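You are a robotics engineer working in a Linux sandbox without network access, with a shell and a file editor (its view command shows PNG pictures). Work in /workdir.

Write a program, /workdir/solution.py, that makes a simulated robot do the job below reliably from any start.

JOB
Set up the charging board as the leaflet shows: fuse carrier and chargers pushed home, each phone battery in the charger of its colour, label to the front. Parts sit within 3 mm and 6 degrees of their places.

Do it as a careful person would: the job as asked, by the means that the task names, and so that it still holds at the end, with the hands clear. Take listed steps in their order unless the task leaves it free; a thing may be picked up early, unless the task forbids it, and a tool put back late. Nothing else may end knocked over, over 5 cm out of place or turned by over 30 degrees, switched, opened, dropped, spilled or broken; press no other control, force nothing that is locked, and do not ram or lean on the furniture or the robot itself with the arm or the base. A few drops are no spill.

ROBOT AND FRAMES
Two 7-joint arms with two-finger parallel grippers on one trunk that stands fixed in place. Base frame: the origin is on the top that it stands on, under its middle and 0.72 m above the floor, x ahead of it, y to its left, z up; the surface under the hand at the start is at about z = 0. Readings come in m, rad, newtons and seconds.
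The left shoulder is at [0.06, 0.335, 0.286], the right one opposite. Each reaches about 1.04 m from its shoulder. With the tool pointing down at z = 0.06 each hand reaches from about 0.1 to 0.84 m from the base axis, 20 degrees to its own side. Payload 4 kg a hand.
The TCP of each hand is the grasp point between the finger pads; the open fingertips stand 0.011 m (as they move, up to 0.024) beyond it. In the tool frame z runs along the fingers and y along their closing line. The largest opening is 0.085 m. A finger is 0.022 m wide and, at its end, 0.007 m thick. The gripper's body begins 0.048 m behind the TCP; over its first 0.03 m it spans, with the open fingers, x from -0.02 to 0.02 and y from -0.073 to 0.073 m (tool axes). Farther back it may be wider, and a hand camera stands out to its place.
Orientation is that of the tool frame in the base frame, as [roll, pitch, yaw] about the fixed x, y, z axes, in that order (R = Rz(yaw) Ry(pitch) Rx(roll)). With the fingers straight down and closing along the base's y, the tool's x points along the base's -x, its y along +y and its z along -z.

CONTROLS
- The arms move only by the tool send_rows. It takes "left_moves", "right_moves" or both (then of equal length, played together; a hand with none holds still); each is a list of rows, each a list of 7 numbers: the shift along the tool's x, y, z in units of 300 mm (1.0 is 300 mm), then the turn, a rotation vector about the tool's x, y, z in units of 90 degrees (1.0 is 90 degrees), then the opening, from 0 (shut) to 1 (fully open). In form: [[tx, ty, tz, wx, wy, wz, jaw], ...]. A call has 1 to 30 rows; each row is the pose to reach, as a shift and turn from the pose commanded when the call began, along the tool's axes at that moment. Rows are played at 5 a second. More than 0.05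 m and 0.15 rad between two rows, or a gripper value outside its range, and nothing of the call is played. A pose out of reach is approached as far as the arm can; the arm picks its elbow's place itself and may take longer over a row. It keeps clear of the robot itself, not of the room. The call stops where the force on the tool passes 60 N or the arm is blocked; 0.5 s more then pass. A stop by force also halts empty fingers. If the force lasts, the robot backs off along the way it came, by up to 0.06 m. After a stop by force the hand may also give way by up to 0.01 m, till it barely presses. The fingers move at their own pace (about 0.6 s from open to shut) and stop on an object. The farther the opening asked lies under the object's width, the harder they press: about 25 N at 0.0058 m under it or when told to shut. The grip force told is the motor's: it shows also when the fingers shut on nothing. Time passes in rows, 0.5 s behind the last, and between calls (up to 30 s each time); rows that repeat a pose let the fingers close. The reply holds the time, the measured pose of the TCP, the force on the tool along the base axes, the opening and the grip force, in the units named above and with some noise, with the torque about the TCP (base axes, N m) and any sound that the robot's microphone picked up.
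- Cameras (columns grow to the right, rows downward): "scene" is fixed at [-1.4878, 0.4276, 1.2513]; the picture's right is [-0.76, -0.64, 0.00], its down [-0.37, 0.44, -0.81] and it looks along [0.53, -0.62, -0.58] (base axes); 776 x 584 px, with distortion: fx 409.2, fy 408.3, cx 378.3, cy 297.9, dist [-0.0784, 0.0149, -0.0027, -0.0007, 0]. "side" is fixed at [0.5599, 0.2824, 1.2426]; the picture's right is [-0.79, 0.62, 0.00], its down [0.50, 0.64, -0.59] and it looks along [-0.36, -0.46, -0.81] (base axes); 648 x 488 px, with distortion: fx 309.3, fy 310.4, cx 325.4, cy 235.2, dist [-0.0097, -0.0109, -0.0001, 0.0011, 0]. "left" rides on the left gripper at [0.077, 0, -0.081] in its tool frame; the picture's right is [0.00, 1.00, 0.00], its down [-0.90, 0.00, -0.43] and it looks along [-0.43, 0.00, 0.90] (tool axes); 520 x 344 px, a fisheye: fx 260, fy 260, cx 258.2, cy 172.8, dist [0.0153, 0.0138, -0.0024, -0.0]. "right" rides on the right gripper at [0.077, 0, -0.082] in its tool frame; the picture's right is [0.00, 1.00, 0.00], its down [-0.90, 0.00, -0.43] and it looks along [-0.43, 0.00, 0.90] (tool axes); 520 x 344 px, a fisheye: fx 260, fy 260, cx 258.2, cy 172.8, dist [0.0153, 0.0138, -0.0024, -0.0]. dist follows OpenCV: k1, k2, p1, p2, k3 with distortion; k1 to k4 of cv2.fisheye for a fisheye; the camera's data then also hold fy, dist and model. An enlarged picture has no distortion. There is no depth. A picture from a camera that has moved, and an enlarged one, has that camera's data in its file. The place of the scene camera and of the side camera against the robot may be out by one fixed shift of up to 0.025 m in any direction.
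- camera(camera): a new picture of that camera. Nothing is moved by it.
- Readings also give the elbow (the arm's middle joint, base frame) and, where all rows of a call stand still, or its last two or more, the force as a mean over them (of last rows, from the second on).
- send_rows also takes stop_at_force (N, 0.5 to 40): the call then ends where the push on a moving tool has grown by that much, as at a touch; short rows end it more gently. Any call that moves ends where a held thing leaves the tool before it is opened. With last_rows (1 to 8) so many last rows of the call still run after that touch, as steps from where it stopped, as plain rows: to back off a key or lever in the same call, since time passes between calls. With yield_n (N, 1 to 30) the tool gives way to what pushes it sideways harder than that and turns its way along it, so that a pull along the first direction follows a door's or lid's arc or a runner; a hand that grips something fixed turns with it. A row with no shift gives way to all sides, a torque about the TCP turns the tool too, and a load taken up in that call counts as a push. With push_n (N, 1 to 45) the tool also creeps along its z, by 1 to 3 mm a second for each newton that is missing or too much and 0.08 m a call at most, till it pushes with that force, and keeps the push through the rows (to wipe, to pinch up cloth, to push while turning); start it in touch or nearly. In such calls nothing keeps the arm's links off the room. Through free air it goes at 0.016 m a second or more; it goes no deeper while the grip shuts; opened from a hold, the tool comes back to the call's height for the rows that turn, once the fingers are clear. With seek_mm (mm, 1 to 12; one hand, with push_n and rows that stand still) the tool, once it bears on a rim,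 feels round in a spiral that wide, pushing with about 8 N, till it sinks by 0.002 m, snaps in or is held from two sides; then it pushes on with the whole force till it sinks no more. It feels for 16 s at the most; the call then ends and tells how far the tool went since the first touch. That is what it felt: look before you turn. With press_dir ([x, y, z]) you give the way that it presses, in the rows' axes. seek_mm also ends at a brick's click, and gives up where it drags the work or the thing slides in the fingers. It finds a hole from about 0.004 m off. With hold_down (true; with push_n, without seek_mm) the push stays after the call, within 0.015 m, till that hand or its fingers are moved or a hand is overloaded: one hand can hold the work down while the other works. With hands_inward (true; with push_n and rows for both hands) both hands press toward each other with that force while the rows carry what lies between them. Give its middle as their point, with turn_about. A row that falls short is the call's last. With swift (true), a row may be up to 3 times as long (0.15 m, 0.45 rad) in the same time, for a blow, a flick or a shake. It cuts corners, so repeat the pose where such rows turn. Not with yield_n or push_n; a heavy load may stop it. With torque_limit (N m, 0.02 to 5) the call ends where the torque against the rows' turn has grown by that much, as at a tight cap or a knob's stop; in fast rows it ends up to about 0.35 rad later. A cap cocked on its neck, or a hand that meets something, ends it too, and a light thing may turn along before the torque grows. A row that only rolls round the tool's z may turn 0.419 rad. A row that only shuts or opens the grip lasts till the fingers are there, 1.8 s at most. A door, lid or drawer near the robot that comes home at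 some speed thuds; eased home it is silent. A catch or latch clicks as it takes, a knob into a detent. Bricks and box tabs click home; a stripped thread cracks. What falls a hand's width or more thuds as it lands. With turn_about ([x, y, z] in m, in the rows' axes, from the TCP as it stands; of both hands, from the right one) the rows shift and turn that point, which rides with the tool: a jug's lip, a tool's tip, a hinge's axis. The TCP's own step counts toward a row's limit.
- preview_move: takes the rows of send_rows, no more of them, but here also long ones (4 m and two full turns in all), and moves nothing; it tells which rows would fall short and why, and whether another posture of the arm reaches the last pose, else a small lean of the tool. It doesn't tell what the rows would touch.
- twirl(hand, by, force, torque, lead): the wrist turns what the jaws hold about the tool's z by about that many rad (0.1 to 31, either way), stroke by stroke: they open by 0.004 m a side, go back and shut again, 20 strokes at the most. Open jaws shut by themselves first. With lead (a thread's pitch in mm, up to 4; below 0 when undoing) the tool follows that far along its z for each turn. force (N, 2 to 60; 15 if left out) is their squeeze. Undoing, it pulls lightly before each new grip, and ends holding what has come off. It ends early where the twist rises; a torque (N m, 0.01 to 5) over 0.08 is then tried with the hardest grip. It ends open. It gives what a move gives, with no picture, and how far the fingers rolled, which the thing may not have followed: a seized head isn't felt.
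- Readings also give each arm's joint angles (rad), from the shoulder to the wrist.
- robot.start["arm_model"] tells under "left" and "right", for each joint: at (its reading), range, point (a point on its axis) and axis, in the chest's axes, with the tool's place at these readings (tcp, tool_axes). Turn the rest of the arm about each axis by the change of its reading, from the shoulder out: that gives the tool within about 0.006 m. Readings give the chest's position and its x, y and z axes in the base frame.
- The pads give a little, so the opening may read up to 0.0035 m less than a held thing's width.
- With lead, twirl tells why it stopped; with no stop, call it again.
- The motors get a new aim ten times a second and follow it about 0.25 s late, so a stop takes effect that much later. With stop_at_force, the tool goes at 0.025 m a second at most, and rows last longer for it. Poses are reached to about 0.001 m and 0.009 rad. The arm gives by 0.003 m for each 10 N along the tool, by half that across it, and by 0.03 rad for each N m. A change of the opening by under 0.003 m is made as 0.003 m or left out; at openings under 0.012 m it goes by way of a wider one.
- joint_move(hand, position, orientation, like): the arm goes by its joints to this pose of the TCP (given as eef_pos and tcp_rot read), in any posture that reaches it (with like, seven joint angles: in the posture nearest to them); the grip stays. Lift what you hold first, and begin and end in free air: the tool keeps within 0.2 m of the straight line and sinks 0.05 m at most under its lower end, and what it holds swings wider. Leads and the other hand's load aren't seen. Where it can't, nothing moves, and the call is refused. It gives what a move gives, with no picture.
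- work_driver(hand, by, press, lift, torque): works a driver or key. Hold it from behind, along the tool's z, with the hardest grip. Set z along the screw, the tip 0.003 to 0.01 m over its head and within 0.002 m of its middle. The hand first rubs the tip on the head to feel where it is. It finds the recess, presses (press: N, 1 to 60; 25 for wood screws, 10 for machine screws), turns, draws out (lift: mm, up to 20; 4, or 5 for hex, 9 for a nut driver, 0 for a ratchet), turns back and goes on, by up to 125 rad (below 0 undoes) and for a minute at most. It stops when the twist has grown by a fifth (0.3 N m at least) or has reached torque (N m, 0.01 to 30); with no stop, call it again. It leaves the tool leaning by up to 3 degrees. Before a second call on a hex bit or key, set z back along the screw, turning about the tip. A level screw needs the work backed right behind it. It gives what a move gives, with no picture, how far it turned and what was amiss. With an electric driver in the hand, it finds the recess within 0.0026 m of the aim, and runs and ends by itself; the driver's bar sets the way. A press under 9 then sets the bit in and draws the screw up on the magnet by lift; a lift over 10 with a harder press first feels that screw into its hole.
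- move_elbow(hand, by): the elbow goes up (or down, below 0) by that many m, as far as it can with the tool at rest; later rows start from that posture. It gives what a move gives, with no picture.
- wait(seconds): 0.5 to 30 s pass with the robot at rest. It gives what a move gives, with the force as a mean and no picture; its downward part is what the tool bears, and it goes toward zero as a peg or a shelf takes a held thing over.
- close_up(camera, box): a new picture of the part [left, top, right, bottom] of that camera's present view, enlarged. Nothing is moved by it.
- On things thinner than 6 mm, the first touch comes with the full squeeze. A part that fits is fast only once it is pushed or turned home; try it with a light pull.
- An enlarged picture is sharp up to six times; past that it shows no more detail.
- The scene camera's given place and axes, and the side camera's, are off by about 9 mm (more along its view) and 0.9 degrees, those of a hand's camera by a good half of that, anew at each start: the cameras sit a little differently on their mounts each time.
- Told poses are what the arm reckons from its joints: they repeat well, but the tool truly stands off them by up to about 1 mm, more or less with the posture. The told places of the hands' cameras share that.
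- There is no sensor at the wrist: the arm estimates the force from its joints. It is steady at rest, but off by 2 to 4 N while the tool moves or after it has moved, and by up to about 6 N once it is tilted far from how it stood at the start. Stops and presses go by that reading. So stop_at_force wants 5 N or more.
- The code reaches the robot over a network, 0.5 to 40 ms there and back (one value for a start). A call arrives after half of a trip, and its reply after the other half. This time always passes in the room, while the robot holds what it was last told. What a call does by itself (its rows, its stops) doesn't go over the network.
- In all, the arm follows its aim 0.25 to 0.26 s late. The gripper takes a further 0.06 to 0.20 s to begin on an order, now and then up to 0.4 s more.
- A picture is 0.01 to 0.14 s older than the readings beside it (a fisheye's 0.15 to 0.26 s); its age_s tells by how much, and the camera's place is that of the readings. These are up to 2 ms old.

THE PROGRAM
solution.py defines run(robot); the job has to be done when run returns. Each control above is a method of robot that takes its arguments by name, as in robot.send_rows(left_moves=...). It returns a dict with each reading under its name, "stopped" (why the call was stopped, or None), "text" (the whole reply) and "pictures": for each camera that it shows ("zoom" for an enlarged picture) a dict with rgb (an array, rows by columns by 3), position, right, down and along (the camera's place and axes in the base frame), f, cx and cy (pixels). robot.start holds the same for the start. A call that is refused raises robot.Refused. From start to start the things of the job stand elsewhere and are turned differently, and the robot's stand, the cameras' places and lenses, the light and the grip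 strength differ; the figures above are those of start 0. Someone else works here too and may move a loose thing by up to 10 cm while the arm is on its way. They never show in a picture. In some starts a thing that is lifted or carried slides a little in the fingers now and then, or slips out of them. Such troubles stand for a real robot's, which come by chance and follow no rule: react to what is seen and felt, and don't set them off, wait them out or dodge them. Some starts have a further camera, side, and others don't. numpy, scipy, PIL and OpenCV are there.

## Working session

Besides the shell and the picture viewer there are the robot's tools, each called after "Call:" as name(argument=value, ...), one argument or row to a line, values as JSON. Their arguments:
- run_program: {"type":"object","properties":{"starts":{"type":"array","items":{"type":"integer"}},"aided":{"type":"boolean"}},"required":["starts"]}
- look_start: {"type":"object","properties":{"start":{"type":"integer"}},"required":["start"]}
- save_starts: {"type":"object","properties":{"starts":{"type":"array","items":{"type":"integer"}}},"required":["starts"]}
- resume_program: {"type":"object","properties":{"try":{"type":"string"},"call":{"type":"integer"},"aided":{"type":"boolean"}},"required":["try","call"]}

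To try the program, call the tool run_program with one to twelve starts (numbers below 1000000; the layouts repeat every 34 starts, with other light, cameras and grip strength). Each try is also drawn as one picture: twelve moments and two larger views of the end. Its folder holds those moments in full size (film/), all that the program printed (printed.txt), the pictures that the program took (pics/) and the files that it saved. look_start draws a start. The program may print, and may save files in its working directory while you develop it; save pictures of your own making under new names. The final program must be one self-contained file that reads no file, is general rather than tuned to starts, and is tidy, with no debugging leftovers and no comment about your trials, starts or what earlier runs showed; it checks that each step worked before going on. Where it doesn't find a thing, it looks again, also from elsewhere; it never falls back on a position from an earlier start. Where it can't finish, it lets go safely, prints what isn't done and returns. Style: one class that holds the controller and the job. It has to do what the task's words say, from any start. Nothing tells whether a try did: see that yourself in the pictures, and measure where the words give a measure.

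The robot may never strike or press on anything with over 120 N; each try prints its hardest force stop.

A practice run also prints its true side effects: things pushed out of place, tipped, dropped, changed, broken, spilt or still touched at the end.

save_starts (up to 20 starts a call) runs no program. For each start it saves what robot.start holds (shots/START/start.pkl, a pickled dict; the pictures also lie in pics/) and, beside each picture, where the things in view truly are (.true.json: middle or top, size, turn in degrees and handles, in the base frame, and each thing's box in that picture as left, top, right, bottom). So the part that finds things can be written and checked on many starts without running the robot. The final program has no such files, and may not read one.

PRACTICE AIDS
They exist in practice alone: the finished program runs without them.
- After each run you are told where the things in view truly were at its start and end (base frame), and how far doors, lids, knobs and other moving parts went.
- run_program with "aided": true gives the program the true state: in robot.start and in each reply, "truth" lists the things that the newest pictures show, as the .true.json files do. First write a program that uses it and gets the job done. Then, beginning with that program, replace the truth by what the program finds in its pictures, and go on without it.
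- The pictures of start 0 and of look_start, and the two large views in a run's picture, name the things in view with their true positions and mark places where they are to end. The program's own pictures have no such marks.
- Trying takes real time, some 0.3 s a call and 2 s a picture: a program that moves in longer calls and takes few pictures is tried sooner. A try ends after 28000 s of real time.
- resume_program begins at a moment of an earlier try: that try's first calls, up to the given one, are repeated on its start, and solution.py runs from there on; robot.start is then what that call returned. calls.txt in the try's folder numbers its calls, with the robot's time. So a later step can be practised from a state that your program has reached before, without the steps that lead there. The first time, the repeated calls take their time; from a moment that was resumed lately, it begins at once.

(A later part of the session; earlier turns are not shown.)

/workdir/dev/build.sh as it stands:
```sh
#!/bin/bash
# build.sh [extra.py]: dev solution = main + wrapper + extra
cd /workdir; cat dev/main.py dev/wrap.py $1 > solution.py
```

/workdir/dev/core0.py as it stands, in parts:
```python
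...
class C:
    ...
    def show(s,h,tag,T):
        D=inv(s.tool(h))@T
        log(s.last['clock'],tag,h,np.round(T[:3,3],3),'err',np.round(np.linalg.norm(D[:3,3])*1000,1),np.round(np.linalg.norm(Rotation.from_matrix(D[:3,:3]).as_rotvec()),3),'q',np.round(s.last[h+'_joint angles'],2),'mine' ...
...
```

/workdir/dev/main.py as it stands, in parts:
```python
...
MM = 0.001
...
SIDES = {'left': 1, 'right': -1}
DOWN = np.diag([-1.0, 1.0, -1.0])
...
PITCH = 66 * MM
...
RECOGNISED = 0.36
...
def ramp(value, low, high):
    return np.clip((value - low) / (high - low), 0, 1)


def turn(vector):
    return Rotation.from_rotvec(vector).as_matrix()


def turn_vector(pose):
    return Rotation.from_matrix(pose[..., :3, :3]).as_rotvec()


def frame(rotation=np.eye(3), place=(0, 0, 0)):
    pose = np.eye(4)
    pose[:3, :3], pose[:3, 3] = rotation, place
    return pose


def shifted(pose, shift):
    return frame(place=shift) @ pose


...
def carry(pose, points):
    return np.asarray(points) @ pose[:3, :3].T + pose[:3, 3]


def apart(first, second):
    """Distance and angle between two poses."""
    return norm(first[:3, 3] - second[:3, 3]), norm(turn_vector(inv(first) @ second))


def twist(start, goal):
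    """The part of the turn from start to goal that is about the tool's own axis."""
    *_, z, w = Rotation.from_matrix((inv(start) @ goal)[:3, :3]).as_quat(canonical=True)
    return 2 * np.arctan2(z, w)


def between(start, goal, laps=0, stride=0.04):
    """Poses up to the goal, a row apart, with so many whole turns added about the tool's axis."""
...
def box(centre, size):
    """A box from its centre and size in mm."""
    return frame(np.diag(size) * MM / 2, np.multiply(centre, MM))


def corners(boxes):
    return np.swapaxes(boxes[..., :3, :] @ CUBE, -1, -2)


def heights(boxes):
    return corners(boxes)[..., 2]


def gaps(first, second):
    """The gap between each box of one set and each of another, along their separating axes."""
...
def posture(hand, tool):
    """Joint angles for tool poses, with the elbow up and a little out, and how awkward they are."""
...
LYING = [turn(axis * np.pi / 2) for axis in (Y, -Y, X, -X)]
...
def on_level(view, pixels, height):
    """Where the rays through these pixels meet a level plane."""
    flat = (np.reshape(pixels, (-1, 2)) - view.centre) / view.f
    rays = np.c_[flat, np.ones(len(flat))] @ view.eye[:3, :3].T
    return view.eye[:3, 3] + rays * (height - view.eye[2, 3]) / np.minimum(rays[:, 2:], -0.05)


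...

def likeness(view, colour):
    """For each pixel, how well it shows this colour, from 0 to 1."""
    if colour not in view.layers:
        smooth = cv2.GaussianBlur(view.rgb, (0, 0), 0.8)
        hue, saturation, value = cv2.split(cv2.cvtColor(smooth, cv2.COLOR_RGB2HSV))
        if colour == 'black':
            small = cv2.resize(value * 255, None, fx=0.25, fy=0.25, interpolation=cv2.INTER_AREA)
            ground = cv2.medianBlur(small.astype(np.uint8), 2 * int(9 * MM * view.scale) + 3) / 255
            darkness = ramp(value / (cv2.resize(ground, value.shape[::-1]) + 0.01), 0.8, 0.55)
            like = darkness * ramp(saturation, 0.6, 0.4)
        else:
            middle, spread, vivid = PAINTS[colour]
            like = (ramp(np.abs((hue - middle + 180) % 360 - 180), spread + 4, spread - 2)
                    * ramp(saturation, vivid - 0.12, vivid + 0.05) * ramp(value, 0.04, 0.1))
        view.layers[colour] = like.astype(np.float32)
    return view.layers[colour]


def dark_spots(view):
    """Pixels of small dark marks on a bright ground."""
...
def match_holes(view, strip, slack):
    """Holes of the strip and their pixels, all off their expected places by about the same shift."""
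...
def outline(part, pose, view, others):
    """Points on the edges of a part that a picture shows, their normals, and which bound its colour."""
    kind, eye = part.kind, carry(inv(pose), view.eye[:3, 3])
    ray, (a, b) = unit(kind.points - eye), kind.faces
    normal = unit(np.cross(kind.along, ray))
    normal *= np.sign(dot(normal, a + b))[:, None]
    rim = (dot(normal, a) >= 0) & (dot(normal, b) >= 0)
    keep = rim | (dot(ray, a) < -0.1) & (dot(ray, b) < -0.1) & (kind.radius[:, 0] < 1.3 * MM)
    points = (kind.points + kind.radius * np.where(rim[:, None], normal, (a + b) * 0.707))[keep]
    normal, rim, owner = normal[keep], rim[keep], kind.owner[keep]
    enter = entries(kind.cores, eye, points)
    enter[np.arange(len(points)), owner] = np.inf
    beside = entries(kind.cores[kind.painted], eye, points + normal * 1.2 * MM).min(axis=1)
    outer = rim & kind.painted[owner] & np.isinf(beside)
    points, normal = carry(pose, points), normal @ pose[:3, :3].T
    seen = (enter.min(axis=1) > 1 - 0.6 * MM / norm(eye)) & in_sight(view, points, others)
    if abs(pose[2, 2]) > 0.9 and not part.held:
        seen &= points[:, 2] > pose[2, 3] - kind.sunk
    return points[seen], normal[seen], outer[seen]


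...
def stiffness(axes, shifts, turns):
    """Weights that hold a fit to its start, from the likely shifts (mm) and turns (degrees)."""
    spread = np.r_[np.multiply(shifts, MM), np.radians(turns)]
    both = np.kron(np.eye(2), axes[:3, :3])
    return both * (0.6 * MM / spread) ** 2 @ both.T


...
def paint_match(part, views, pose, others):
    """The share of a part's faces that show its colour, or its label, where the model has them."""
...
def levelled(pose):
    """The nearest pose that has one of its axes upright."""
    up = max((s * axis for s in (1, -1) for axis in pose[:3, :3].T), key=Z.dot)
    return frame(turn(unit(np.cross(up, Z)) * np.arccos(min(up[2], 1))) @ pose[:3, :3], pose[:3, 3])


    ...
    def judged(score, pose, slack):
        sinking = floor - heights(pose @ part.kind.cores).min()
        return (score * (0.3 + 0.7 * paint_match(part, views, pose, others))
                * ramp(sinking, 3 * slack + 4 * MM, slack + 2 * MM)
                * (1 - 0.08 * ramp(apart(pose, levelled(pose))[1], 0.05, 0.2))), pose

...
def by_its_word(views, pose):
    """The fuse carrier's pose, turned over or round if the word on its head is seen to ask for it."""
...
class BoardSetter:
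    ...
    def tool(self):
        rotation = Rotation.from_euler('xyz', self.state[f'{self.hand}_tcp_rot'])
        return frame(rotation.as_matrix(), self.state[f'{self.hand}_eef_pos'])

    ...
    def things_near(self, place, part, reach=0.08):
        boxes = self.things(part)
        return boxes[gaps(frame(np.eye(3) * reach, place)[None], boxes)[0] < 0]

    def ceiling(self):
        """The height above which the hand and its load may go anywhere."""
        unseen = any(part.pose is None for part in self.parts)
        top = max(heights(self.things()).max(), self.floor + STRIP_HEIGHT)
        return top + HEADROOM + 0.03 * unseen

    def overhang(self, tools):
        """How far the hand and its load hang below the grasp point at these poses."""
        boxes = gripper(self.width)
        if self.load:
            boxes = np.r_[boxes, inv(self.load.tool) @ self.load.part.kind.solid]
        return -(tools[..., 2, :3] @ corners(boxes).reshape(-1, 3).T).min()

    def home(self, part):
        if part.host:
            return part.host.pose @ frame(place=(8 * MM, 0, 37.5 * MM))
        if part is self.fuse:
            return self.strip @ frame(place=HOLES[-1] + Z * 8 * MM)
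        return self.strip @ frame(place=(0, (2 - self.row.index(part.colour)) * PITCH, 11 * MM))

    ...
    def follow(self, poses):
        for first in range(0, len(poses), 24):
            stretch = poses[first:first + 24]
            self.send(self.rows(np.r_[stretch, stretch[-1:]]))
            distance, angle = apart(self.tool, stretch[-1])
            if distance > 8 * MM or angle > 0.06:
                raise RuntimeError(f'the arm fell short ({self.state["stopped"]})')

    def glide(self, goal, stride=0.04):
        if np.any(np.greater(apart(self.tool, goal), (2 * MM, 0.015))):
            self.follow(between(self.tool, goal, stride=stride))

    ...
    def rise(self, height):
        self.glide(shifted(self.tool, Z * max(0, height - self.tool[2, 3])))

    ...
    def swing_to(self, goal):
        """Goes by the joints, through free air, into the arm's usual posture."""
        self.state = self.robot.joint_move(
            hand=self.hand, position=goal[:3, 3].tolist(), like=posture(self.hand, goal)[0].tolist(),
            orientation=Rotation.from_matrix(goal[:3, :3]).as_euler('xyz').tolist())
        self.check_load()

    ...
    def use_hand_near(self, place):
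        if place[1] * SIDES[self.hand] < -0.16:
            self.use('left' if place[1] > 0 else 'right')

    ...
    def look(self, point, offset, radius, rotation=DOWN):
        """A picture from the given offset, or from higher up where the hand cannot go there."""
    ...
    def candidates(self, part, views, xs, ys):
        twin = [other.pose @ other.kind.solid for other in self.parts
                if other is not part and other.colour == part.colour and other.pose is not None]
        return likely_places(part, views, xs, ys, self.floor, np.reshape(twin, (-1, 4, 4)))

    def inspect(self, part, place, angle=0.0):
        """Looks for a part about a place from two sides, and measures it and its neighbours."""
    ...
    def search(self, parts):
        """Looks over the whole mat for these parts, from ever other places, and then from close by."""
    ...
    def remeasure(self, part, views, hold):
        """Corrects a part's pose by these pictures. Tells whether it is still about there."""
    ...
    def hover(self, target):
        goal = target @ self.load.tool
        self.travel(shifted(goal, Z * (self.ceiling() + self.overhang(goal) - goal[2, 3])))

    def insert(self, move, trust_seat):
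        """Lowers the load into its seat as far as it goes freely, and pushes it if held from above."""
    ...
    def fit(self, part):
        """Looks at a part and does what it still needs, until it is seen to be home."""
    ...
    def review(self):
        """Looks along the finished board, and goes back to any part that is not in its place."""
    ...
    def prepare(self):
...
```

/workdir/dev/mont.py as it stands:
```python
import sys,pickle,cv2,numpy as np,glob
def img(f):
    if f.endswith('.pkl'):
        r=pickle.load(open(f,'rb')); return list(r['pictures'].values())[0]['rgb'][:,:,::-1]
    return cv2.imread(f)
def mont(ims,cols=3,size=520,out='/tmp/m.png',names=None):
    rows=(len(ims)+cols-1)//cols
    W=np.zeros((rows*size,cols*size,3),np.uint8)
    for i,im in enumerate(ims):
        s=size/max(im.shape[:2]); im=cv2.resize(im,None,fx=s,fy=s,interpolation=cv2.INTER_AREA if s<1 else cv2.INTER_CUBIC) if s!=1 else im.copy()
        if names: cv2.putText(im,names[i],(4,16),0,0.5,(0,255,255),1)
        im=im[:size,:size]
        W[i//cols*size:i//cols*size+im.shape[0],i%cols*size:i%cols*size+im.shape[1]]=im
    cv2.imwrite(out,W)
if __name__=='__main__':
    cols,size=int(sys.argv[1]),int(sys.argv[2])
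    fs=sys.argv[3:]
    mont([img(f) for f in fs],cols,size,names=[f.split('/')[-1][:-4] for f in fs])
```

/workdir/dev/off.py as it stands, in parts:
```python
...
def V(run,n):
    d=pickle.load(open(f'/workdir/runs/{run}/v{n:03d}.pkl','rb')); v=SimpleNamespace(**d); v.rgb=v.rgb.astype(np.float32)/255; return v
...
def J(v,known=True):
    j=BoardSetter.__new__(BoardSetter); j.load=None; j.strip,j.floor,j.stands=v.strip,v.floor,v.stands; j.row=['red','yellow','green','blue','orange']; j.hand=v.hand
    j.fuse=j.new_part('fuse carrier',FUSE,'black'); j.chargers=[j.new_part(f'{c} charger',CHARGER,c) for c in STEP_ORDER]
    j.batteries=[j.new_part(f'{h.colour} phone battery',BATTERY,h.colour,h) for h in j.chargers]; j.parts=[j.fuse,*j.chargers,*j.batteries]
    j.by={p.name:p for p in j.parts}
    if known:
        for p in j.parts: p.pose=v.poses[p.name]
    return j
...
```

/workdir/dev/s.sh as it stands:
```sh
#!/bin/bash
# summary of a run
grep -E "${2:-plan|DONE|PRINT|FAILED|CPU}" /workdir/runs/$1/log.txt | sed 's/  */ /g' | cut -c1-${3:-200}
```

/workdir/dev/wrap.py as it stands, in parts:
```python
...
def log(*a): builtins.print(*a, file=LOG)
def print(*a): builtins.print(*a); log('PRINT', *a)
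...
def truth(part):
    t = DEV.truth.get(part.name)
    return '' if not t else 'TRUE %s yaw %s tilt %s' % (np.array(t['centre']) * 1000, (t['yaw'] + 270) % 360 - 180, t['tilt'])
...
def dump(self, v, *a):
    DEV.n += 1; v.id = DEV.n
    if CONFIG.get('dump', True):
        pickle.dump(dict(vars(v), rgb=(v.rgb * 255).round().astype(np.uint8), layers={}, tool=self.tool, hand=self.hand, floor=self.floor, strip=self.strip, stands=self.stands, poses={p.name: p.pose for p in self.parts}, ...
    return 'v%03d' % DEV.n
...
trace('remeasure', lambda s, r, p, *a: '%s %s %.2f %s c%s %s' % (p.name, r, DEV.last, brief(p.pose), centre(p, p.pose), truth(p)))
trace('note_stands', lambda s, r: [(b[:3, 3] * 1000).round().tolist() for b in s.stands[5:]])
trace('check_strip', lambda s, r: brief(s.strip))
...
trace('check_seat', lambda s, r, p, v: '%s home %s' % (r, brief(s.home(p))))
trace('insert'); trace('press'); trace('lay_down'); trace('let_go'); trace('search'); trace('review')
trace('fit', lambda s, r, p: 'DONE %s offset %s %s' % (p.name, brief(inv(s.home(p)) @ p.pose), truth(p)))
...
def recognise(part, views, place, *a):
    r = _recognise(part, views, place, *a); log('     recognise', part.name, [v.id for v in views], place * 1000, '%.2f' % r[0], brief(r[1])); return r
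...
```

```bash
cd /workdir; dev/s.sh 019_start0 "plan|PRINT|FAILED|CPU|note_st|recognise.*(fuse)|inspect.*blue phone|check_grip.*tilt [0-9][0-9]" 190| head -70; grep push_n runs/019_start0/log.txt | sed 's/q \[[^]]*\]//; s/  */ /g' | cut -c1-130; cat dev/data.py | head -40
```

```text
 inspect 2.2s blue phone battery True [ 321.7 -247. 38. ][-0.2 0.2 -0.4] c[ 321.7 -247. 38. ] TRUE [ 322. -247. 39.] yaw 0.0 tilt 0
 recognise fuse carrier [46, 47] [ 460. -335. 16.9] 0.49 [ 457.6 -335.3 19.9][-164.5 87.4 -68.1]
 note_stands 0.0s [[300.0, 195.0, 24.0], [346.0, 195.0, 24.0], [440.0, -360.0, 21.0]]
 recognise fuse carrier [48, 49] [ 457.6 -335.3 19.9] 0.51 [ 457.7 -335.4 19.6][167.1 -86.8 109.1]
 plan 0.2s fuse carrier right cost 15.8 open 35.8 rest False grip [23.2 0. 15.6][180. 60. 0.] target [ 459.7 -195.8 69.9][ 0. 0. 135.]
 recognise fuse carrier [52, 53] [ 460.6 -196.9 76.4] 0.54 [ 459.9 -195.8 75.5][ -0.9 3.1 135.5]
 plan 0.5s fuse carrier right cost 3.6 open 29.8 rest False grip [ 0. 0. 20.][180. 0. 90.] target [ 459.9 -195.9 69.9][0. 0. 0.]
 recognise fuse carrier [56, 57] [ 459.1 -196.2 67.3] 0.61 [ 459.2 -196.2 68.3][-0.2 0.8 0.1]
 plan 0.3s yellow charger left cost 1.8 open 60.0 rest False grip [-0. 0. 18.5][180. 0. 180.] target [459.5 55.6 72.9][0. 0. 0.]
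 plan 0.4s red charger left cost 2.7 open 54.0 rest False grip [-0. 0. 18.5][180. 0. 180.] target [458.6 122. 72.9][0. 0. 0.]
 plan 0.3s orange charger left cost 2.3 open 60.0 rest False grip [-0. 0. 24.5][180. 0. 180.] target [ 459.3 -141.7 72.9][0. 0. 0.]
 plan 0.4s blue charger left cost 2.2 open 54.0 rest False grip [-0. 0. 18.5][180. 0. 180.] target [458.2 -75.9 72.9][0. 0. 0.]
 plan 0.4s green charger left cost 2.9 open 54.0 rest False grip [-0. 0. 18.5][180. 0. 180.] target [458.6 -10. 72.9][0. 0. 0.]
 plan 0.4s yellow phone battery right cost 3.7 open 38.5 rest False grip [-0. 0. 20.5][180. 0. 180.] target [467.3 56.2 109.8][ 0. -0.1 0.1]
 plan 0.3s red phone battery right cost 4.4 open 19.8 rest False grip [ 0. -0. 21.5][180. 0. -90.] target [467.6 122. 109.8][0.2 0.4 0.2]
 plan 0.4s orange phone battery right cost 4.1 open 38.5 rest False grip [-0. 0. 20.5][180. 0. 180.] target [ 466.9 -141.8 109.7][-0.1 0.3 -0. ]
 inspect 1.1s blue phone battery True [ 322.1 -247.3 37.6][-0.1 0.1 -0.3] c[ 322.1 -247.3 37.6] TRUE [ 322. -247. 39.] yaw 0.0 tilt 0
 plan 0.3s blue phone battery right cost 1.9 open 48.0 rest False grip [-0. 0. 20.5][180. 0. 180.] target [467.3 -76. 109.9][-0.2 0.5 0. ]
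 inspect 1.2s blue phone battery True [468. -76.1 109.8][-0.2 0.2 0.5] c[468. -76.1 109.8] TRUE [468. -76. 111.] yaw 1.0 tilt 0
 plan 0.2s green phone battery right cost 1.9 open 48.0 rest False grip [-0. 0. 20.5][180. 0. 180.] target [467.5 -10. 110. ][-0.1 0.2 -0. ]
 inspect 1.1s blue phone battery True [467.9 -76.1 110. ][-0.1 0.2 0.5] c[467.9 -76.1 110. ] TRUE [468. -76. 111.] yaw 1.0 tilt 0
PRINT blue phone battery: it does not look seated; looking again
 inspect 1.2s blue phone battery True [467.8 -76.2 109.8][-0.3 -0. 0.3] c[467.8 -76.2 109.8] TRUE [468. -76. 111.] yaw 1.0 tilt 0
 plan 0.3s blue phone battery right cost 1.8 open 48.0 rest False grip [-0. 0. 20.5][180. 0. 180.] target [470.9 -77.2 109.2][2.9 4.2 2. ]
 inspect 1.3s blue phone battery True [467.9 -77.8 110.2][0.7 0.2 0.9] c[467.9 -77.8 110.2] TRUE [468. -78. 111.] yaw 1.0 tilt 1
PRINT The charging board is set up.
CPU 66 calls 705 pictures 135
 .234 277.7 1 r [ 443.8 -180.5 91.9] F [-0.3, 1.7, 1.0] w22.1 el0.52 {'push_n': 9, 'seek_mm': 4} ['the right tool went since the f
 .259 324.2 1 r [ 458.7 -196.9 92.9] F [-1.3, -0.8, 9.0] w16.1 el0.62 {'push_n': 9, 'seek_mm': 4} ['the right tool went since the 
 .260 326.3 8 r [ 458.8 -196.5 87.4] F [-2.2, -2.2, 30.0] w16.1 el0.62 {'push_n': 30} ['heard: snap']
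 .296 367.2 8 l [458.9 55.8 86.1] F [-2.8, 2.2, 23.8] w46.0 el0.57 {'push_n': 30} ['heard: snap']
 .330 402.3 8 l [458.7 121.8 87.1] F [1.2, -0.5, 26.7] w46.0 el0.58 {'push_n': 30} ['heard: snap']
 .364 438.9 8 l [ 458.9 -142.2 94.2] F [-2.0, 1.8, 26.8] w46.0 el0.50 {'push_n': 30} ['heard: snap']
 .398 475.0 8 l [459.5 -76.4 86.7] F [-1.1, 0.4, 23.6] w46.0 el0.53 {'push_n': 30} ['heard: snap']
 .432 512.3 8 l [459. -10.5 88.5] F [-2.7, 4.6, 28.4] w46.0 el0.55 {'push_n': 30} ['heard: snap']
 .468 549.8 8 r [468.6 56.2 130.1] F [-2.3, -1.8, 9.6] w34.0 el0.53 {'push_n': 10} 
 .503 602.5 8 r [469. 122.5 131.1] F [-1.1, -0.1, 9.6] w5.5 el0.52 {'push_n': 10} 
 .539 656.7 8 r [ 467.6 -142. 130.3] F [-3.4, 0.1, 10.2] w34.0 el0.61 {'push_n': 10} 
 .573 692.3 8 r [468.3 -75.7 130. ] F [-3.4, -0.1, 10.4] w34.0 el0.59 {'push_n': 10} 
 .610 762.9 8 r [468.6 -10.1 129.8] F [-2.8, 0.1, 8.7] w34.0 el0.55 {'push_n': 10} 
 .683 835.4 1 r [468.7 -78.7 130.5] F [1.4, 0.6, 9.0] w34.0 el0.56 {'push_n': 9, 'seek_mm': 4} ['the right tool went since the fir
 .684 837.5 8 r [468.5 -78.6 130.4] F [2.3, 0.8, 10.3] w34.0 el0.56 {'push_n': 10} 
import pickle,numpy as np
from types import SimpleNamespace
from v0 import frame
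np.set_printoptions(precision=2,suppress=True,linewidth=170)
def load(f,mount=None,dist=None):
    d=pickle.load(open(f,'rb')); p=d['pictures']['p']
    eye=frame(np.array([p['right'],p['down'],p['along']]).T,p['position'])
    tool=eye@np.linalg.inv(d['mount'])
    v=SimpleNamespace(rgb=p['rgb'].astype(np.float32)/255,f=p['f'],centre=np.array([p['cx'],p['cy']]),tool=tool,rtool=d['tool'],eye=eye if mount is None else tool@mount,told=d['mount'],truth={t['name']:t for t in d['truth'] or []},width=d['width'],hand=d['hand'],maps={})
    ray=v.eye[:3,:3]@np.r_[(260-v.centre)/v.f,1]
    v.scale=v.f/((0.06-v.eye[2,3])/ray[2])
    return v
S=[3,6,15,19]
def draw(v,body,pose,others=None,crop=None,reach=0.0012,colour=None,size=400):
    import cv2
    from v1 import outline,project,find_edges
    im=(v.rgb[:,:,::-1]*255).astype(np.uint8); c=project(v,pose[:3,3]); r=(crop or 0.045)*v.f/((pose[:3,3]-v.eye[:3,3])@v.eye[:3,2]); k=size/2/r
    im=cv2.warpAffine(im,np.array([[k,0,size/2-k*c[0]],[0,k,size/2-k*c[1]]]),(size,size),flags=cv2.INTER_CUBIC)
    p,n,o,_=outline(body,pose,v,others)
    for q,oo in zip((project(v,p)-c)*k+size/2,o): cv2.circle(im,(int(round(q[0]*8)),int(round(q[1]*8))),10,(255,0,255) if oo else (255,255,0),-1,cv2.LINE_AA,3)
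    return im
def brief(T):
    from scipy.spatial.transform import Rotation
    return '%s %s'%(np.round(T[:3,3]*1000,1),np.round(Rotation.from_matrix(T[:3,:3]).as_euler('xyz',degrees=True),1))
```

```bash
cd /workdir; grep -n -B3 -A3 "PREVIEW" runs/019_start1/log.txt | grep -E "PREVIEW| q " | sed 's/F \[[^]]*\]//; s/  */ /g; s/(1 is at the shoulder)//; s/would fall short//' | cut -c1-130 | sed -n 1,45p
```

```text
150- .192 180.5 2 r [ 320.9 -335.3 139.3] w85.2 q [-1. 0.7 -1.5 2.3 0.9 1. 2.1] el0.61 
152: PREVIEW right hand : row 10, 11, 12, 13, 14, 15 (row 10: joint 6, 7 at its end ; short by 0.004 m and 1.588 rad; another post
153- .196 183.0 5 r [ 320.9 -335. 267.6] w85.2 q [-1.3 0.6 -1.9 2. 0.6 1.4 2.3] el0.63 
154- .197 198.2 JM r [ 321.5 -474.7 267.6] w85.2 q [-1.3 0.1 -0.8 1.9 0.1 1.1 -2.7] el0.71 
155- .198 199.7 5 r [ 321.7 -475.4 139. ] w85.2 q [-1. 0.3 -0.6 2.2 0.3 0.7 -2.9] el0.69 
162: PREVIEW right hand : row 10, 11, 12, 13, 14 (row 10: joint 6, 7 at its end ; short by 0.003 m and 1.187 rad; another posture 
163- .202 203.8 5 r [ 321.9 -475.3 267.7] w85.2 q [-1.1 0.1 -0.6 1.9 0. 1.1 -2.7] el0.71 
164- .203 207.2 JM r [ 440.3 -449.1 267.9] w85.2 q [-0.1 0.3 0.3 1.7 -0.1 1.2 -2.7] el0.69 
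165- .204 208.7 5 r [ 439.9 -449.8 138.5] w85.2 q [-0.1 0.4 0.3 1.9 -0.2 0.8 -2.7] el0.67 
167: PREVIEW right hand : row 10, 11, 12, 13, 14, 15 (row 10: joint 6, 7 at its end ; short by 0.004 m and 1.588 rad; another post
168- .208 211.2 5 r [ 440.9 -448.9 267.3] w85.2 q [-0. 0.3 0.4 1.7 -0.1 1.2 -2.7] el0.69 
169- .209 227.6 JM r [ 440.3 -291.9 267.4] w85.2 q [-0.6 0.4 -1. 1.7 0.3 1.2 2.7] el0.68 
170- .210 229.1 5 r [ 440.3 -290.5 138.9] w85.2 q [-0.5 0.5 -0.8 2. 0.5 0.9 2.5] el0.65 
188- .222 244.7 11 r [ 360. -380.2 300.4] w85.2 q [-1.4 0.2 -1.5 1.8 0.2 1.3 3.1] el0.70 
189- .224 246.4 6 l [434.9 370. 138.8] w85.2 q [-0.9 0.7 -1.2 2. 0.8 1.1 2.4] el0.60 
191: PREVIEW left hand : row 10, 11, 12, 13, 14, 15, 16 (row 10: joint 6, 7 at its end ; short by 0.004 m and 2.025 rad; another p
192- .228 248.9 5 l [435.2 370.9 267.8] w85.2 q [-1. 0.6 -1.4 1.7 0.6 1.4 2.6] el0.64 
193- .229 264.9 JM l [435.4 520.1 267.9] w85.2 q [-0.6 0.3 -0.1 1.6 0. 1.2 -2.7] el0.69 
194- .230 266.4 5 l [434.4 519.4 138.2] w85.2 q [-0.5 0.5 -0.1 1.9 0.1 0.8 -2.7] el0.66 
202- .234 271.7 3 l [440.4 575.1 139. ] w85.2 q [-0.6 0.5 -0.1 1.7 0.1 0.9 -2.6] el0.65 
204: PREVIEW left hand : row 10, 11, 12, 13, 14 (row 10: joint 6, 7 at its end ; short by 0.003 m and 1.379 rad; another posture o
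205- .238 274.2 5 l [440.3 574.5 267.5] w85.2 q [-0.6 0.4 -0.1 1.5 0. 1.3 -2.6] el0.68 
206- .239 290.5 JM l [440.3 416.9 267.3] w85.2 q [-1.1 0.6 -1.3 1.7 0.6 1.3 2.8] el0.65 
207- .240 292.0 5 l [439.8 415.5 139.4] w85.2 q [-1. 0.7 -1.1 1.9 0.8 1. 2.6] el0.61 
215- .244 296.9 3 l [401.6 364.9 180.8] w85.2 q [-1. 0.6 -1.3 2. 0.6 1. 2.6] el0.65 
217: PREVIEW left hand : row 10, 11, 12, 13, 14, 15, 16 (row 10: joint 6, 7 at its end ; short by 0.004 m and 1.937 rad; another p
218- .248 299.3 4 l [401.9 364.7 268. ] w85.2 q [-1.1 0.5 -1.4 1.8 0.5 1.3 2.7] el0.67 
219- .249 315.5 JM l [401.5 504.9 267.2] w85.2 q [-0.6 0.2 -0.1 1.7 0. 1.2 -2.7] el0.70 
220- .250 316.8 4 l [401.5 505.4 181.4] w85.2 q [-0.6 0.3 -0.1 1.9 0. 0.9 -2.7] el0.68 
228: PREVIEW left hand : row 10, 11, 12, 13, 14 (row 10: joint 6, 7 at its end ; short by 0.003 m and 1.396 rad; another posture o
229- .254 322.0 4 l [401.9 505.9 268. ] w85.2 q [-0.6 0.2 -0.1 1.7 0. 1.2 -2.7] el0.70 
230- .255 338.2 JM l [436.5 380.2 267.5] w85.2 q [-1. 0.6 -1.4 1.7 0.6 1.3 2.7] el0.65 
231- .256 339.3 3 l [436.2 380. 221.5] w85.2 q [-1. 0.6 -1.3 1.8 0.6 1.2 2.6] el0.64 
245- .282 358.4 8 r [ 414.7 -350.4 139.2] w85.2 q [-0.8 0.6 -1.1 2. 0.7 0.9 2.5] el0.64 
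247: PREVIEW right hand : row 10, 11, 12, 13, 14, 15, 16 (row 10: joint 6, 7 at its end ; short by 0.004 m and 1.972 rad; another 
248- .286 361.0 5 r [ 414.7 -349.7 267.4] w85.2 q [-1. 0.4 -1.3 1.8 0.4 1.3 2.7] el0.67 
249- .287 377.2 JM r [ 490.4 -487.7 267.1] w85.2 q [-0.2 0.4 0.3 1.5 -0.1 1.3 -2.7] el0.67 
250- .288 378.7 5 r [ 490.8 -488.4 139.1] w85.2 q [-0.2 0.5 0.2 1.7 -0.1 0.9 -2.7] el0.65 
258: PREVIEW right hand : row 10, 11, 12, 13, 14, 15, 16, 17, 18, 19, 20 (row 10: joint 6, 7 at its end ; short by 0.011 m and 2.2
259- .292 384.1 5 r [ 490.6 -488.8 268. ] w85.2 q [-0.2 0.4 0.3 1.5 -0.1 1.3 -2.7] el0.67 
260- .293 399.8 JM r [611.6 -9.6 267.9] w85.2 q [ 0.4 0.9 -0.4 0.6 0.3 1.7 2.5] el0.54 
261- .294 400.9 3 r [610.8 -10.5 195.5] w85.2 q [ 0.4 0.9 -0.4 0.8 0.3 1.4 2.5] el0.54 
281- .310 420.5 11 r [ 358.9 -381.2 299.2] w85.2 q [-1.4 0.2 -1.5 1.9 0.2 1.3 3.1] el0.70 
282- .312 422.4 7 l [482.7 378.3 138. ] w85.2 q [-0.8 0.8 -1.1 1.8 0.8 1.1 2.5] el0.59 
284: PREVIEW left hand : row 10, 11, 12, 13, 14, 15, 16 (row 10: joint 6, 7 at its end ; short by 0.004 m and 2.042 rad; another p
```

```bash
cd /workdir; dev/e <<'EOF'
cut("def between(","def box(",'''def between(start, goal, stride=0.04):
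    """Poses up to the goal, a row apart."""
    swing, shift = turn_vector(inv(start) @ goal), goal[:3, 3] - start[:3, 3]
    count = int(max(norm(shift) / stride, norm(swing) / 0.12)) + 1
    return np.array([shifted(start @ frame(turn(swing * s)), shift * s)
                     for s in np.arange(1, count + 1) / count])


''')
cut("        side, start = SIDES[self.hand], self.tool\n","    def parking_place",'''        start = self.tool
        wrist = self.state[f'{self.hand}_joint angles'][6] + SIDES[self.hand] * twist(start, goal)
        level = self.ceiling() + self.overhang(np.r_[[start], between(start, goal)])
        self.rise(level)
        self.jaw = self.jaw if jaw is None else jaw
        path = between(self.tool, shifted(goal, Z * max(0, level - goal[2, 3])))
        rows = self.rows(np.r_[path[::len(path) // 24 + 1], [path[-1], goal]])
        if (abs(wrist - posture(self.hand, goal)[0][6]) > np.pi
                or 'fall short' in self.robot.preview_move(**{f'{self.hand}_moves': rows})['text']):
            level = self.ceiling() + 0.14
            self.rise(level)
            self.swing_to(shifted(goal, Z * max(0, level - goal[2, 3])))
        else:
            self.follow(path)
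        self.glide(goal)

''')
rep("frame(DOWN, (0.36, 0.38 * SIDES[self.hand], 0.3))","frame(turn(Z * 0.4 * SIDES[self.hand]) @ DOWN, (0.4, 0.38 * SIDES[self.hand], 0.3))")
rep("        if place[1] * SIDES[self.hand] < -0.16:","        if place[1] * SIDES[self.hand] < -0.16 * ramp(place[0], 0.6, 0.48):")
rep("""        if part.host:
            return part.host.pose @ frame(place=(8 * MM, 0, 37.5 * MM))
""","""        if part.host:
            return self.home(part.host) @ frame(place=(8.1 * MM, 0, 37.5 * MM))
""")
cut("    def inspect(self","    def search(",'''    def inspect(self, part, place, angle=0.0):
        """Looks for a part about a place from two sides, and measures it and its neighbours."""
        self.use_hand_near(place)
        heading = turn(Z * (angle + np.sign(place[1]) * 0.6 * ramp(abs(place[1]), 0.22, 0.45)))
        try:
            views = [self.look(place, heading @ [-0.09, side * 0.07, 0.18], 0.075, heading @ DOWN)
                     for side in np.array([1, -1]) * (1 if self.tool[1, 3] > place[1] else -1)]
        except self.robot.Refused:
            return False
        if part is self.fuse and self.tube is None:
            self.tube = find_tube(views, self.floor)
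        area, fits = np.arange(-0.07, 0.07, 0.003), []
        for start in [place, *self.candidates(part, views, place[0] + area, place[1] + area)[:3]]:
            fits.append(recognise(part, views, start, self.things_near(start, part), self.floor))
            if fits[-1][0] > 1.35 * RECOGNISED:
                break
        score, pose = max(fits, key=lambda fit: fit[0])
        if score < RECOGNISED:
            return False
        part.pose = by_its_word(views, pose) if part is self.fuse else pose
        for other in self.parts:
            if not (other is part or other.done or other.pose is None) and apart(other.pose, pose)[0] < 0.06:
                self.remeasure(other, views, stiffness(other.pose, (2, 2, 1), (3, 3, 3)))
        return norm(pose[:3, 3] - place) < 0.04 or self.inspect(part, pose[:3, 3], angle)

''')
rep("(0.48, 0, 0.5), (0.3, 0.06, -0.5)","(0.48, 0, 0.4), (0.3, 0.06, -0.4)")
rep("self.inspect(part, place, 0.5)","self.inspect(part, place, 0.4)")
cut("        first, second = (on_level(view, dark_spots(view), self.floor + 18 * MM)","    def check_strip",'''        if self.fuse.pose[2, 2] > 0.9:
            self.tube = self.fuse.pose[:2, 3]

''')
rep("""        if self.strip is not None:
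            boxes +=""","""        if self.tube is not None:
            boxes += [frame(turn(Z * k * np.pi / 4), [*self.tube, self.floor]) @ box((0, 0, 9), (14.8, 6.2, 18))
                      for k in range(4)]
        if self.strip is not None:
            boxes +=""")
rep("self.strip, self.floor, self.row, self.stands = None, 12 * MM, None, []","self.strip, self.floor, self.row, self.stands, self.tube = None, 12 * MM, None, [], None")
rep("guess=None, views=None, held","guess=None, held")
rep("def read_row(",'''def find_tube(views, floor):
    """Where two pictures agree on the bore of the fuse carrier's empty tube, or None."""
    first, second = (on_level(view, dark_spots(view), floor + 18 * MM)[:, :2] for view in views)
    return next(((a + b) / 2 for a, b in product(first, second) if norm(a - b) < 2 * MM), None)


def read_row(''')
cut("        if part.host:\n            hold = stiffness(self.strip","    def hover(",'''        shifts = []
        if part.host:
            for charger in self.chargers:
                charger.pose = home = self.home(charger)
                if (apart(home, self.home(part.host))[0] < 1.5 * PITCH
                        and self.remeasure(charger, [view], stiffness(home, (2, 2, 0.2), (0.1, 0.1, 0.3)))):
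                    shifts.append((charger.pose - home)[:3, 3] * [1, 1, 0])
        else:
            holes, spots = match_holes(view, self.strip, 7 * MM)
            shifts = on_level(view, spots, self.strip[2, 3]) - carry(self.strip, holes)
        if len(shifts):
            self.strip = shifted(self.strip, np.median(shifts, axis=0))
        return len(shifts) > 0

''')
cut("    def review(self):","    def prepare(","")
rep("""            for part in self.parts:
                self.fit(part)
            self.review()
""","""            for part in self.parts + self.batteries:
                self.fit(part)
""")
EOF
sed -i "s/; trace('review')//; s/stands=self.stands,/stands=self.stands, tube=self.tube,/; s/\[(b\[:3, 3\] \* 1000).round().tolist() for b in s.stands\[5:\]\]/[(b[:3, 3] * 1000).round().tolist() for b in s.stands[5:]] + [s.tube is not None and s.tube * 1000]/" dev/wrap.py
sed -i "s/j.load=None;/j.load=None; j.tube=getattr(v,'tube',None);/" dev/off.py
cat > dev/t_fuse.py <<'EOF'
import sys,re,glob; sys.path.insert(0,'/workdir/dev')
from off import *
def cases(name,runs):
    out=[]
    for R in runs:
        seen=set()
        for l in open(f'/workdir/runs/{R}/log.txt'):
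            m=re.match(r'\s*recognise (.*?) \[(\d+), (\d+)\] \[(.*?)\]',l)
            if m and re.search(name,m[1]) and m[2] not in seen:
                seen.add(m[2]); out.append((R,m[1],(int(m[2]),int(m[3])),np.array(m[4].split(),float)*MM))
    return out
def centre(part, pose):
    l = corners(part.kind.solid).reshape(-1, 3); return carry(pose, (l.min(0) + l.max(0)) / 2) * 1000
def one(c):
    R,name,ns,pl=c; vs=[V(R,n) for n in ns]; j=J(vs[0]); part=j.by[name]
    if part is j.fuse and j.tube is None: j.tube=find_tube(vs,j.floor)
    t=time.process_time(); s,p=M.recognise(part,vs,pl,j.things_near(pl,part),j.floor); t=time.process_time()-t
    if part is j.fuse: p=by_its_word(vs,p)
    T=vs[1].truth.get(name); tc=np.array(T['centre'])*1000 if T else np.zeros(3); far=norm(tc-pl*1000)>40
    return dict(R=R,ns=ns,name=name,s=s,err=norm(centre(part,p)-tc),tilt=np.degrees(np.arccos(np.clip(p[2,2],-1,1))),ttilt=T and T['tilt'],far=far,t=t,tube=j.tube,pose=p)
def test(name,runs,show=lambda r:True):
    from multiprocessing import Pool
    with Pool(2) as P: rs=P.map(one,cases(name,runs))
    for r in rs:
        if not r['far'] and show(r): print(r['R'],r['ns'],r['name'][:9],'%.2f err %.1f tilt %.0f/%s'%(r['s'],r['err'],r['tilt'],r['ttilt']),None if r['tube'] is None else r['tube']*1000,'%.1fs'%r['t'])
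    print('false',sorted([round(float(r['s']),2) for r in rs if r['far']])[::-1][:12]); return rs
if __name__=='__main__':
    test(sys.argv[1],[p.split('/')[-1] for g in sys.argv[2:] for p in sorted(glob.glob('/workdir/runs/'+g))])
EOF
python3 dev/t_fuse.py fuse '018*' '019*'
```

```text
018_start20 (46, 47) fuse carr 0.54 err 1.9 tilt 2/0 None 0.9s
018_start20 (48, 49) fuse carr 0.53 err 2.0 tilt 2/0 None 0.9s
018_start20 (52, 53) fuse carr 0.53 err 1.8 tilt 88/90 None 0.9s
018_start20 (56, 57) fuse carr 0.65 err 0.9 tilt 2/2 None 0.9s
018_start20 (61, 62) fuse carr 0.64 err 1.4 tilt 2/0 None 1.0s
019_start0 (46, 47) fuse carr 0.49 err 0.6 tilt 93/90 [ 439.6 -360.1] 0.9s
019_start0 (48, 49) fuse carr 0.50 err 0.5 tilt 93/90 [ 439.6 -360.1] 0.9s
019_start0 (52, 53) fuse carr 0.54 err 1.5 tilt 3/1 None 0.9s
019_start0 (56, 57) fuse carr 0.61 err 1.8 tilt 1/0 [ 462.1 -133.6] 0.9s
019_start1 (46, 47) fuse carr 0.27 err 4.9 tilt 89/90 [ 439.7 -360. ] 1.0s
019_start1 (62, 63) fuse carr 0.19 err 5.1 tilt 84/90 [ 439.8 -360.1] 0.8s
019_start1 (78, 79) fuse carr 0.14 err 4.4 tilt 83/90 [ 439.5 -360. ] 0.9s
019_start6 (46, 47) fuse carr 0.48 err 1.0 tilt 90/90 [ 440.4 -360.1] 0.9s
019_start6 (48, 49) fuse carr 0.42 err 0.9 tilt 89/90 [ 440.2 -360. ] 1.1s
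019_start6 (52, 53) fuse carr 0.62 err 0.5 tilt 92/90 None 0.8s
019_start6 (56, 57) fuse carr 0.63 err 1.5 tilt 3/1 None 1.0s
019_start6 (60, 61) fuse carr 0.63 err 1.9 tilt 2/0 None 0.9s
false [0.28, 0.26, 0.14, 0.13, 0.12, 0.1, 0.07, 0.0]
```

```bash
cd /workdir; dev/e <<'EOF'
rep("return next(((a + b) / 2 for a, b","return next((tuple((a + b) / 2) for a, b")
rep("""        if part is self.fuse and self.tube is None:
            self.tube = find_tube(views, self.floor)
""","""        if part is self.fuse and place[2] < self.floor + 0.04:
            self.tube = find_tube(views, self.floor) or self.tube
""")
rep("self.tube = self.fuse.pose[:2, 3]","self.tube = tuple(self.fuse.pose[:2, 3])")
rep("if self.tube is not None:","if self.tube:")
cut("    poses = [frame(turn(Z * heading * np.pi / 6) @ rest, place)","def likely_places",'''    def starts(pose):
        level = levelled(pose)
        drop = heights(level @ part.kind.solid).min() - floor
        if abs(drop) > 12 * MM:
            return [(pose, FREE), (level, FREE)]
        return [(pose, FREE), (shifted(level, -Z * drop), ON_FLOOR)]

    poses = [frame(turn(Z * heading * np.pi / 6) @ rest, place)
             for rest in [np.eye(3), DOWN, *LYING] for heading in range(12)]
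    poses = [start for pose in poses for start in starts(pose)]
    for keep, reaches in STAGES:
        fits = [judged(*refine(part, views, pose, reaches, others, hold), reaches[-1] * MM)
                for pose, hold in poses]
        fits.sort(key=lambda fit: -fit[0])
        poses = [start for _, pose in fits[:keep] for start in starts(pose)]
    return fits[0]


''')
rep("def refine(part","""FREE, ON_FLOOR = np.zeros((6, 6)), stiffness(np.eye(4), (20, 20, 0.05), (0.1, 0.1, 60))
STAGES = ((20, (16, 16, 8)), (6, (8, 8, 4, 4)), (1, (4, 2, 2, 1.2, 1.2)))


def refine(part""")
EOF
sed -i "s/s.tube is not None and s.tube \* 1000/s.tube/" dev/wrap.py; sed -i "s/r\['tube'\]\*1000/np.array(r['tube'])*1000/; s/and j.tube is None: j.tube=find_tube(vs,j.floor)/and pl[2]<j.floor+0.04: j.tube=find_tube(vs,j.floor) or j.tube/" dev/t_fuse.py;  python3 dev/t_fuse.py fuse '018*' '019*'
```

```text
018_start20 (46, 47) fuse carr 0.54 err 1.9 tilt 2/0 None 1.4s
018_start20 (48, 49) fuse carr 0.53 err 2.0 tilt 2/0 None 1.4s
018_start20 (52, 53) fuse carr 0.53 err 1.9 tilt 88/90 None 1.4s
018_start20 (56, 57) fuse carr 0.65 err 0.9 tilt 2/2 None 1.4s
018_start20 (61, 62) fuse carr 0.64 err 1.4 tilt 2/0 None 1.2s
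019_start0 (46, 47) fuse carr 0.49 err 0.6 tilt 92/90 [ 439.6 -360.1] 1.3s
019_start0 (48, 49) fuse carr 0.51 err 0.4 tilt 93/90 [ 439.6 -360.1] 1.4s
019_start0 (52, 53) fuse carr 0.54 err 1.5 tilt 3/1 None 1.4s
019_start0 (56, 57) fuse carr 0.61 err 1.8 tilt 1/0 None 1.4s
019_start1 (46, 47) fuse carr 0.46 err 0.0 tilt 90/90 [ 439.7 -360. ] 1.4s
019_start1 (62, 63) fuse carr 0.19 err 5.1 tilt 84/90 [ 439.8 -360.1] 1.4s
019_start1 (78, 79) fuse carr 0.41 err 0.9 tilt 91/90 [ 439.5 -360. ] 1.4s
019_start6 (46, 47) fuse carr 0.48 err 1.0 tilt 90/90 [ 440.4 -360.1] 1.4s
019_start6 (48, 49) fuse carr 0.42 err 0.9 tilt 89/90 [ 440.2 -360. ] 1.3s
019_start6 (52, 53) fuse carr 0.62 err 0.5 tilt 92/90 None 1.5s
019_start6 (56, 57) fuse carr 0.63 err 1.5 tilt 3/1 None 1.5s
019_start6 (60, 61) fuse carr 0.63 err 1.9 tilt 2/0 None 1.3s
false [0.27, 0.25, 0.13, 0.12, 0.12, 0.11, 0.1, 0.08]
```

```bash
cd /workdir; cat > /tmp/t3.py <<'EOF'
import sys; sys.path.insert(0,'/workdir/dev')
import t_fuse as T, main as M, numpy as np, inspect, glob
runs=[p.split('/')[-1] for g in ('018*','019*') for p in sorted(glob.glob('/workdir/runs/'+g))]
src={n:inspect.getsource(getattr(M,n)) for n in ('likeness','find_edges')}
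def variant(label,stages=None,**reps):
    for n,s in src.items():
        for a,b in reps.get(n,[]): assert a in s; s=s.replace(a,b)
        exec(s,M.__dict__)
    if stages: M.STAGES=stages
    print(label); rs=T.test('fuse',runs,lambda r:False)
    print(' '.join('%.2f%s'%(r['s'],'' if r['err']<2.5 and abs(r['tilt']-r['ttilt'])<5 else '!') for r in rs if not r['far']))
S2=((20,(12,8,4)),(6,(4,4,2,2)),(1,(4,2,2,1.2,1.2)))
variant('stages',S2)
variant('dark .7 .5',likeness=[('0.8, 0.55','0.7, 0.5')])
variant('dark .8 .4',likeness=[('0.8, 0.55','0.8, 0.4')])
variant('dark .8 .3',likeness=[('0.8, 0.55','0.8, 0.3')])
EOF
python3 /tmp/t3.py
```

```text
stages
false [0.31, 0.26, 0.2, 0.15, 0.14, 0.08, 0.08, 0.08]
0.54 0.53 0.53 0.65 0.64 0.49 0.50 0.54 0.61 0.46 0.42 0.41 0.48 0.42 0.62 0.63 0.62
dark .7 .5
false [0.3, 0.21, 0.17, 0.1, 0.09, 0.07, 0.06, 0.05]
0.51 0.51 0.57 0.66 0.65 0.53 0.54 0.52 0.64 0.47 0.41 0.41! 0.45 0.36 0.63 0.61 0.65
dark .8 .4
false [0.3, 0.23, 0.16, 0.11, 0.11, 0.08, 0.07, 0.07]
0.49 0.49 0.58 0.65 0.66 0.52 0.51 0.55 0.66 0.45 0.37 0.40 0.41 0.36 0.61 0.64 0.65
dark .8 .3
false [0.25, 0.2, 0.15, 0.09, 0.09, 0.07, 0.05, 0.05]
0.46 0.46 0.56 0.59 0.61 0.49 0.46 0.56 0.61 0.43 0.36 0.35! 0.39 0.35 0.56 0.60 0.59
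```

```bash
cd /workdir; dev/e <<'EOF'
rep("STAGES = ((20, (16, 16, 8)), (6, (8, 8, 4, 4)), (1, (4, 2, 2, 1.2, 1.2)))","STAGES = ((20, (16, 8, 4)), (6, (4, 4, 2, 2)), (1, (4, 2, 2, 1.2, 1.2)))")
rep("""        return (score * (0.3 + 0.7 * paint_match(part, views, pose, others))
                * ramp(sinking, 3 * slack + 4 * MM, slack + 2 * MM)
""","""        floating = gaps(pose @ part.kind.solid, others).min(initial=1)
        return (score * (0.3 + 0.7 * paint_match(part, views, pose, others))
                * ramp(sinking, 3 * slack + 4 * MM, slack + 2 * MM)
                * (1 - 0.3 * ramp(floating, slack + 8 * MM, slack + 16 * MM))
""")
EOF
cat > /tmp/t3.py <<'EOF'
import sys; sys.path.insert(0,'/workdir/dev')
import t_fuse as T, main as M, numpy as np, inspect, glob
runs=[p.split('/')[-1] for g in ('018*','019*') for p in sorted(glob.glob('/workdir/runs/'+g))]
src={n:inspect.getsource(getattr(M,n)) for n in ('likeness','find_edges','outline')}
def variant(label,stages=None,name='fuse',**reps):
    for n,s in src.items():
        for a,b in reps.get(n,[]): assert a in s; s=s.replace(a,b)
        exec(s,M.__dict__)
    if stages: M.STAGES=stages
    print(label); rs=T.test(name,runs,lambda r:False); rs=[r for r in rs if not r['far']]
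    if len(rs)>30: print(len(rs)); rs=[r for r in rs if r['s']<0.45 or r['err']>2.5 or abs(r['tilt']-r['ttilt'])>4]
    print(' '.join('%.2f%s'%(r['s'],'' if r['err']<2.5 and abs(r['tilt']-r['ttilt'])<5 else '!%s%s'%(r['R'][-2:],r['ns'])) for r in rs))
if __name__=='__main__':
    variant('16 8 4')
    variant('inner',outline=[('< 1.3 * MM','< 1.6 * MM')])
    variant('chargers',name='charger')
    variant('batt',name='battery')
EOF
python3 /tmp/t3.py
```

```text
16 8 4
false [0.27, 0.2, 0.19, 0.15, 0.14, 0.06, 0.06, 0.05]
0.53 0.53 0.52 0.65 0.64 0.50 0.50 0.53 0.61 0.46 0.42 0.41 0.48 0.42 0.62 0.63 0.62
inner
false [0.26, 0.18, 0.17, 0.14, 0.11, 0.06, 0.05, 0.04]
0.46 0.45 0.53 0.54 0.51!20(61, 62) 0.45 0.45 0.49 0.47!t0(56, 57) 0.47 0.44 0.38 0.49 0.42 0.52 0.56 0.46!t6(60, 61)
chargers
false []
61
0.44 0.45 0.41 0.44 0.41
batt
false []
64
0.25!20(38, 39) 0.38!20(42, 43) 0.34!t0(42, 43) 0.22!t1(38, 39) 0.32!t1(42, 43) 0.44!t6(42, 43) 0.46!t6(44, 45)
```

```bash
cd /workdir; python3 - <<'EOF'
s=open('dev/t_fuse.py').read()
a="t=time.process_time(); s,p=M.recognise(part,vs,pl,j.things_near(pl,part),j.floor); t=time.process_time()-t"
b="""t=time.process_time(); area,fits=np.arange(-0.07,0.07,0.003),[]
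    for st in [pl,*j.candidates(part,vs,pl[0]+area,pl[1]+area)[:3]]:
        fits.append(M.recognise(part,vs,st,j.things_near(st,part),j.floor))
        if fits[-1][0]>0.486: break
    s,p=max(fits,key=lambda f:f[0]); t=time.process_time()-t"""
assert a in s; open('dev/t_fuse.py','w').write(s.replace(a,b))
EOF
cat > /tmp/t4.py <<'EOF'
exec(open('/tmp/t3.py').read().split("if __name__")[0])
variant('batt',name='battery')
variant('batt old',((20, (16, 16, 8)), (6, (8, 8, 4, 4)), (1, (4, 2, 2, 1.2, 1.2))),name='battery')
EOF
python3 /tmp/t4.py; grep -h "recognise.*\[\(38\|42\), " runs/019_start1/log.txt
```

```text
batt
false []
64

batt old
false []
64

     recognise red phone battery [38, 39] [ 320.  -350.    67.1] 0.54 [ 321.9 -351.1   38.5][-0.2  0.  -0.2]
     recognise blue phone battery [42, 43] [ 325.  -245.    67.1] 0.41 [ 324.2 -248.3   57.5][156.4 -25.    0.2]
     recognise blue phone battery [42, 43] [ 318.  -246.    52.1] 0.58 [ 322.1 -247.2   38.1][-0.1 -0.  -0.3]
```

```bash
cd /workdir; dev/e <<'EOF'
rep("RECOGNISED = 0.36\n","SURE, RECOGNISED, STILL_THERE = 0.5, 0.33, 0.27  # scores of a model's fit to pictures\n")
rep("> 1.35 * RECOGNISED","> SURE")
rep("score > 0.8 * RECOGNISED","score > STILL_THERE")
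rep("max(0.7 * RECOGNISED, unmoved","max(STILL_THERE, unmoved")
EOF
dev/build.sh; python3 -m pyflakes dev/main.py 2>&1 | head
```

```text
python3.13: No module named pyflakes
```

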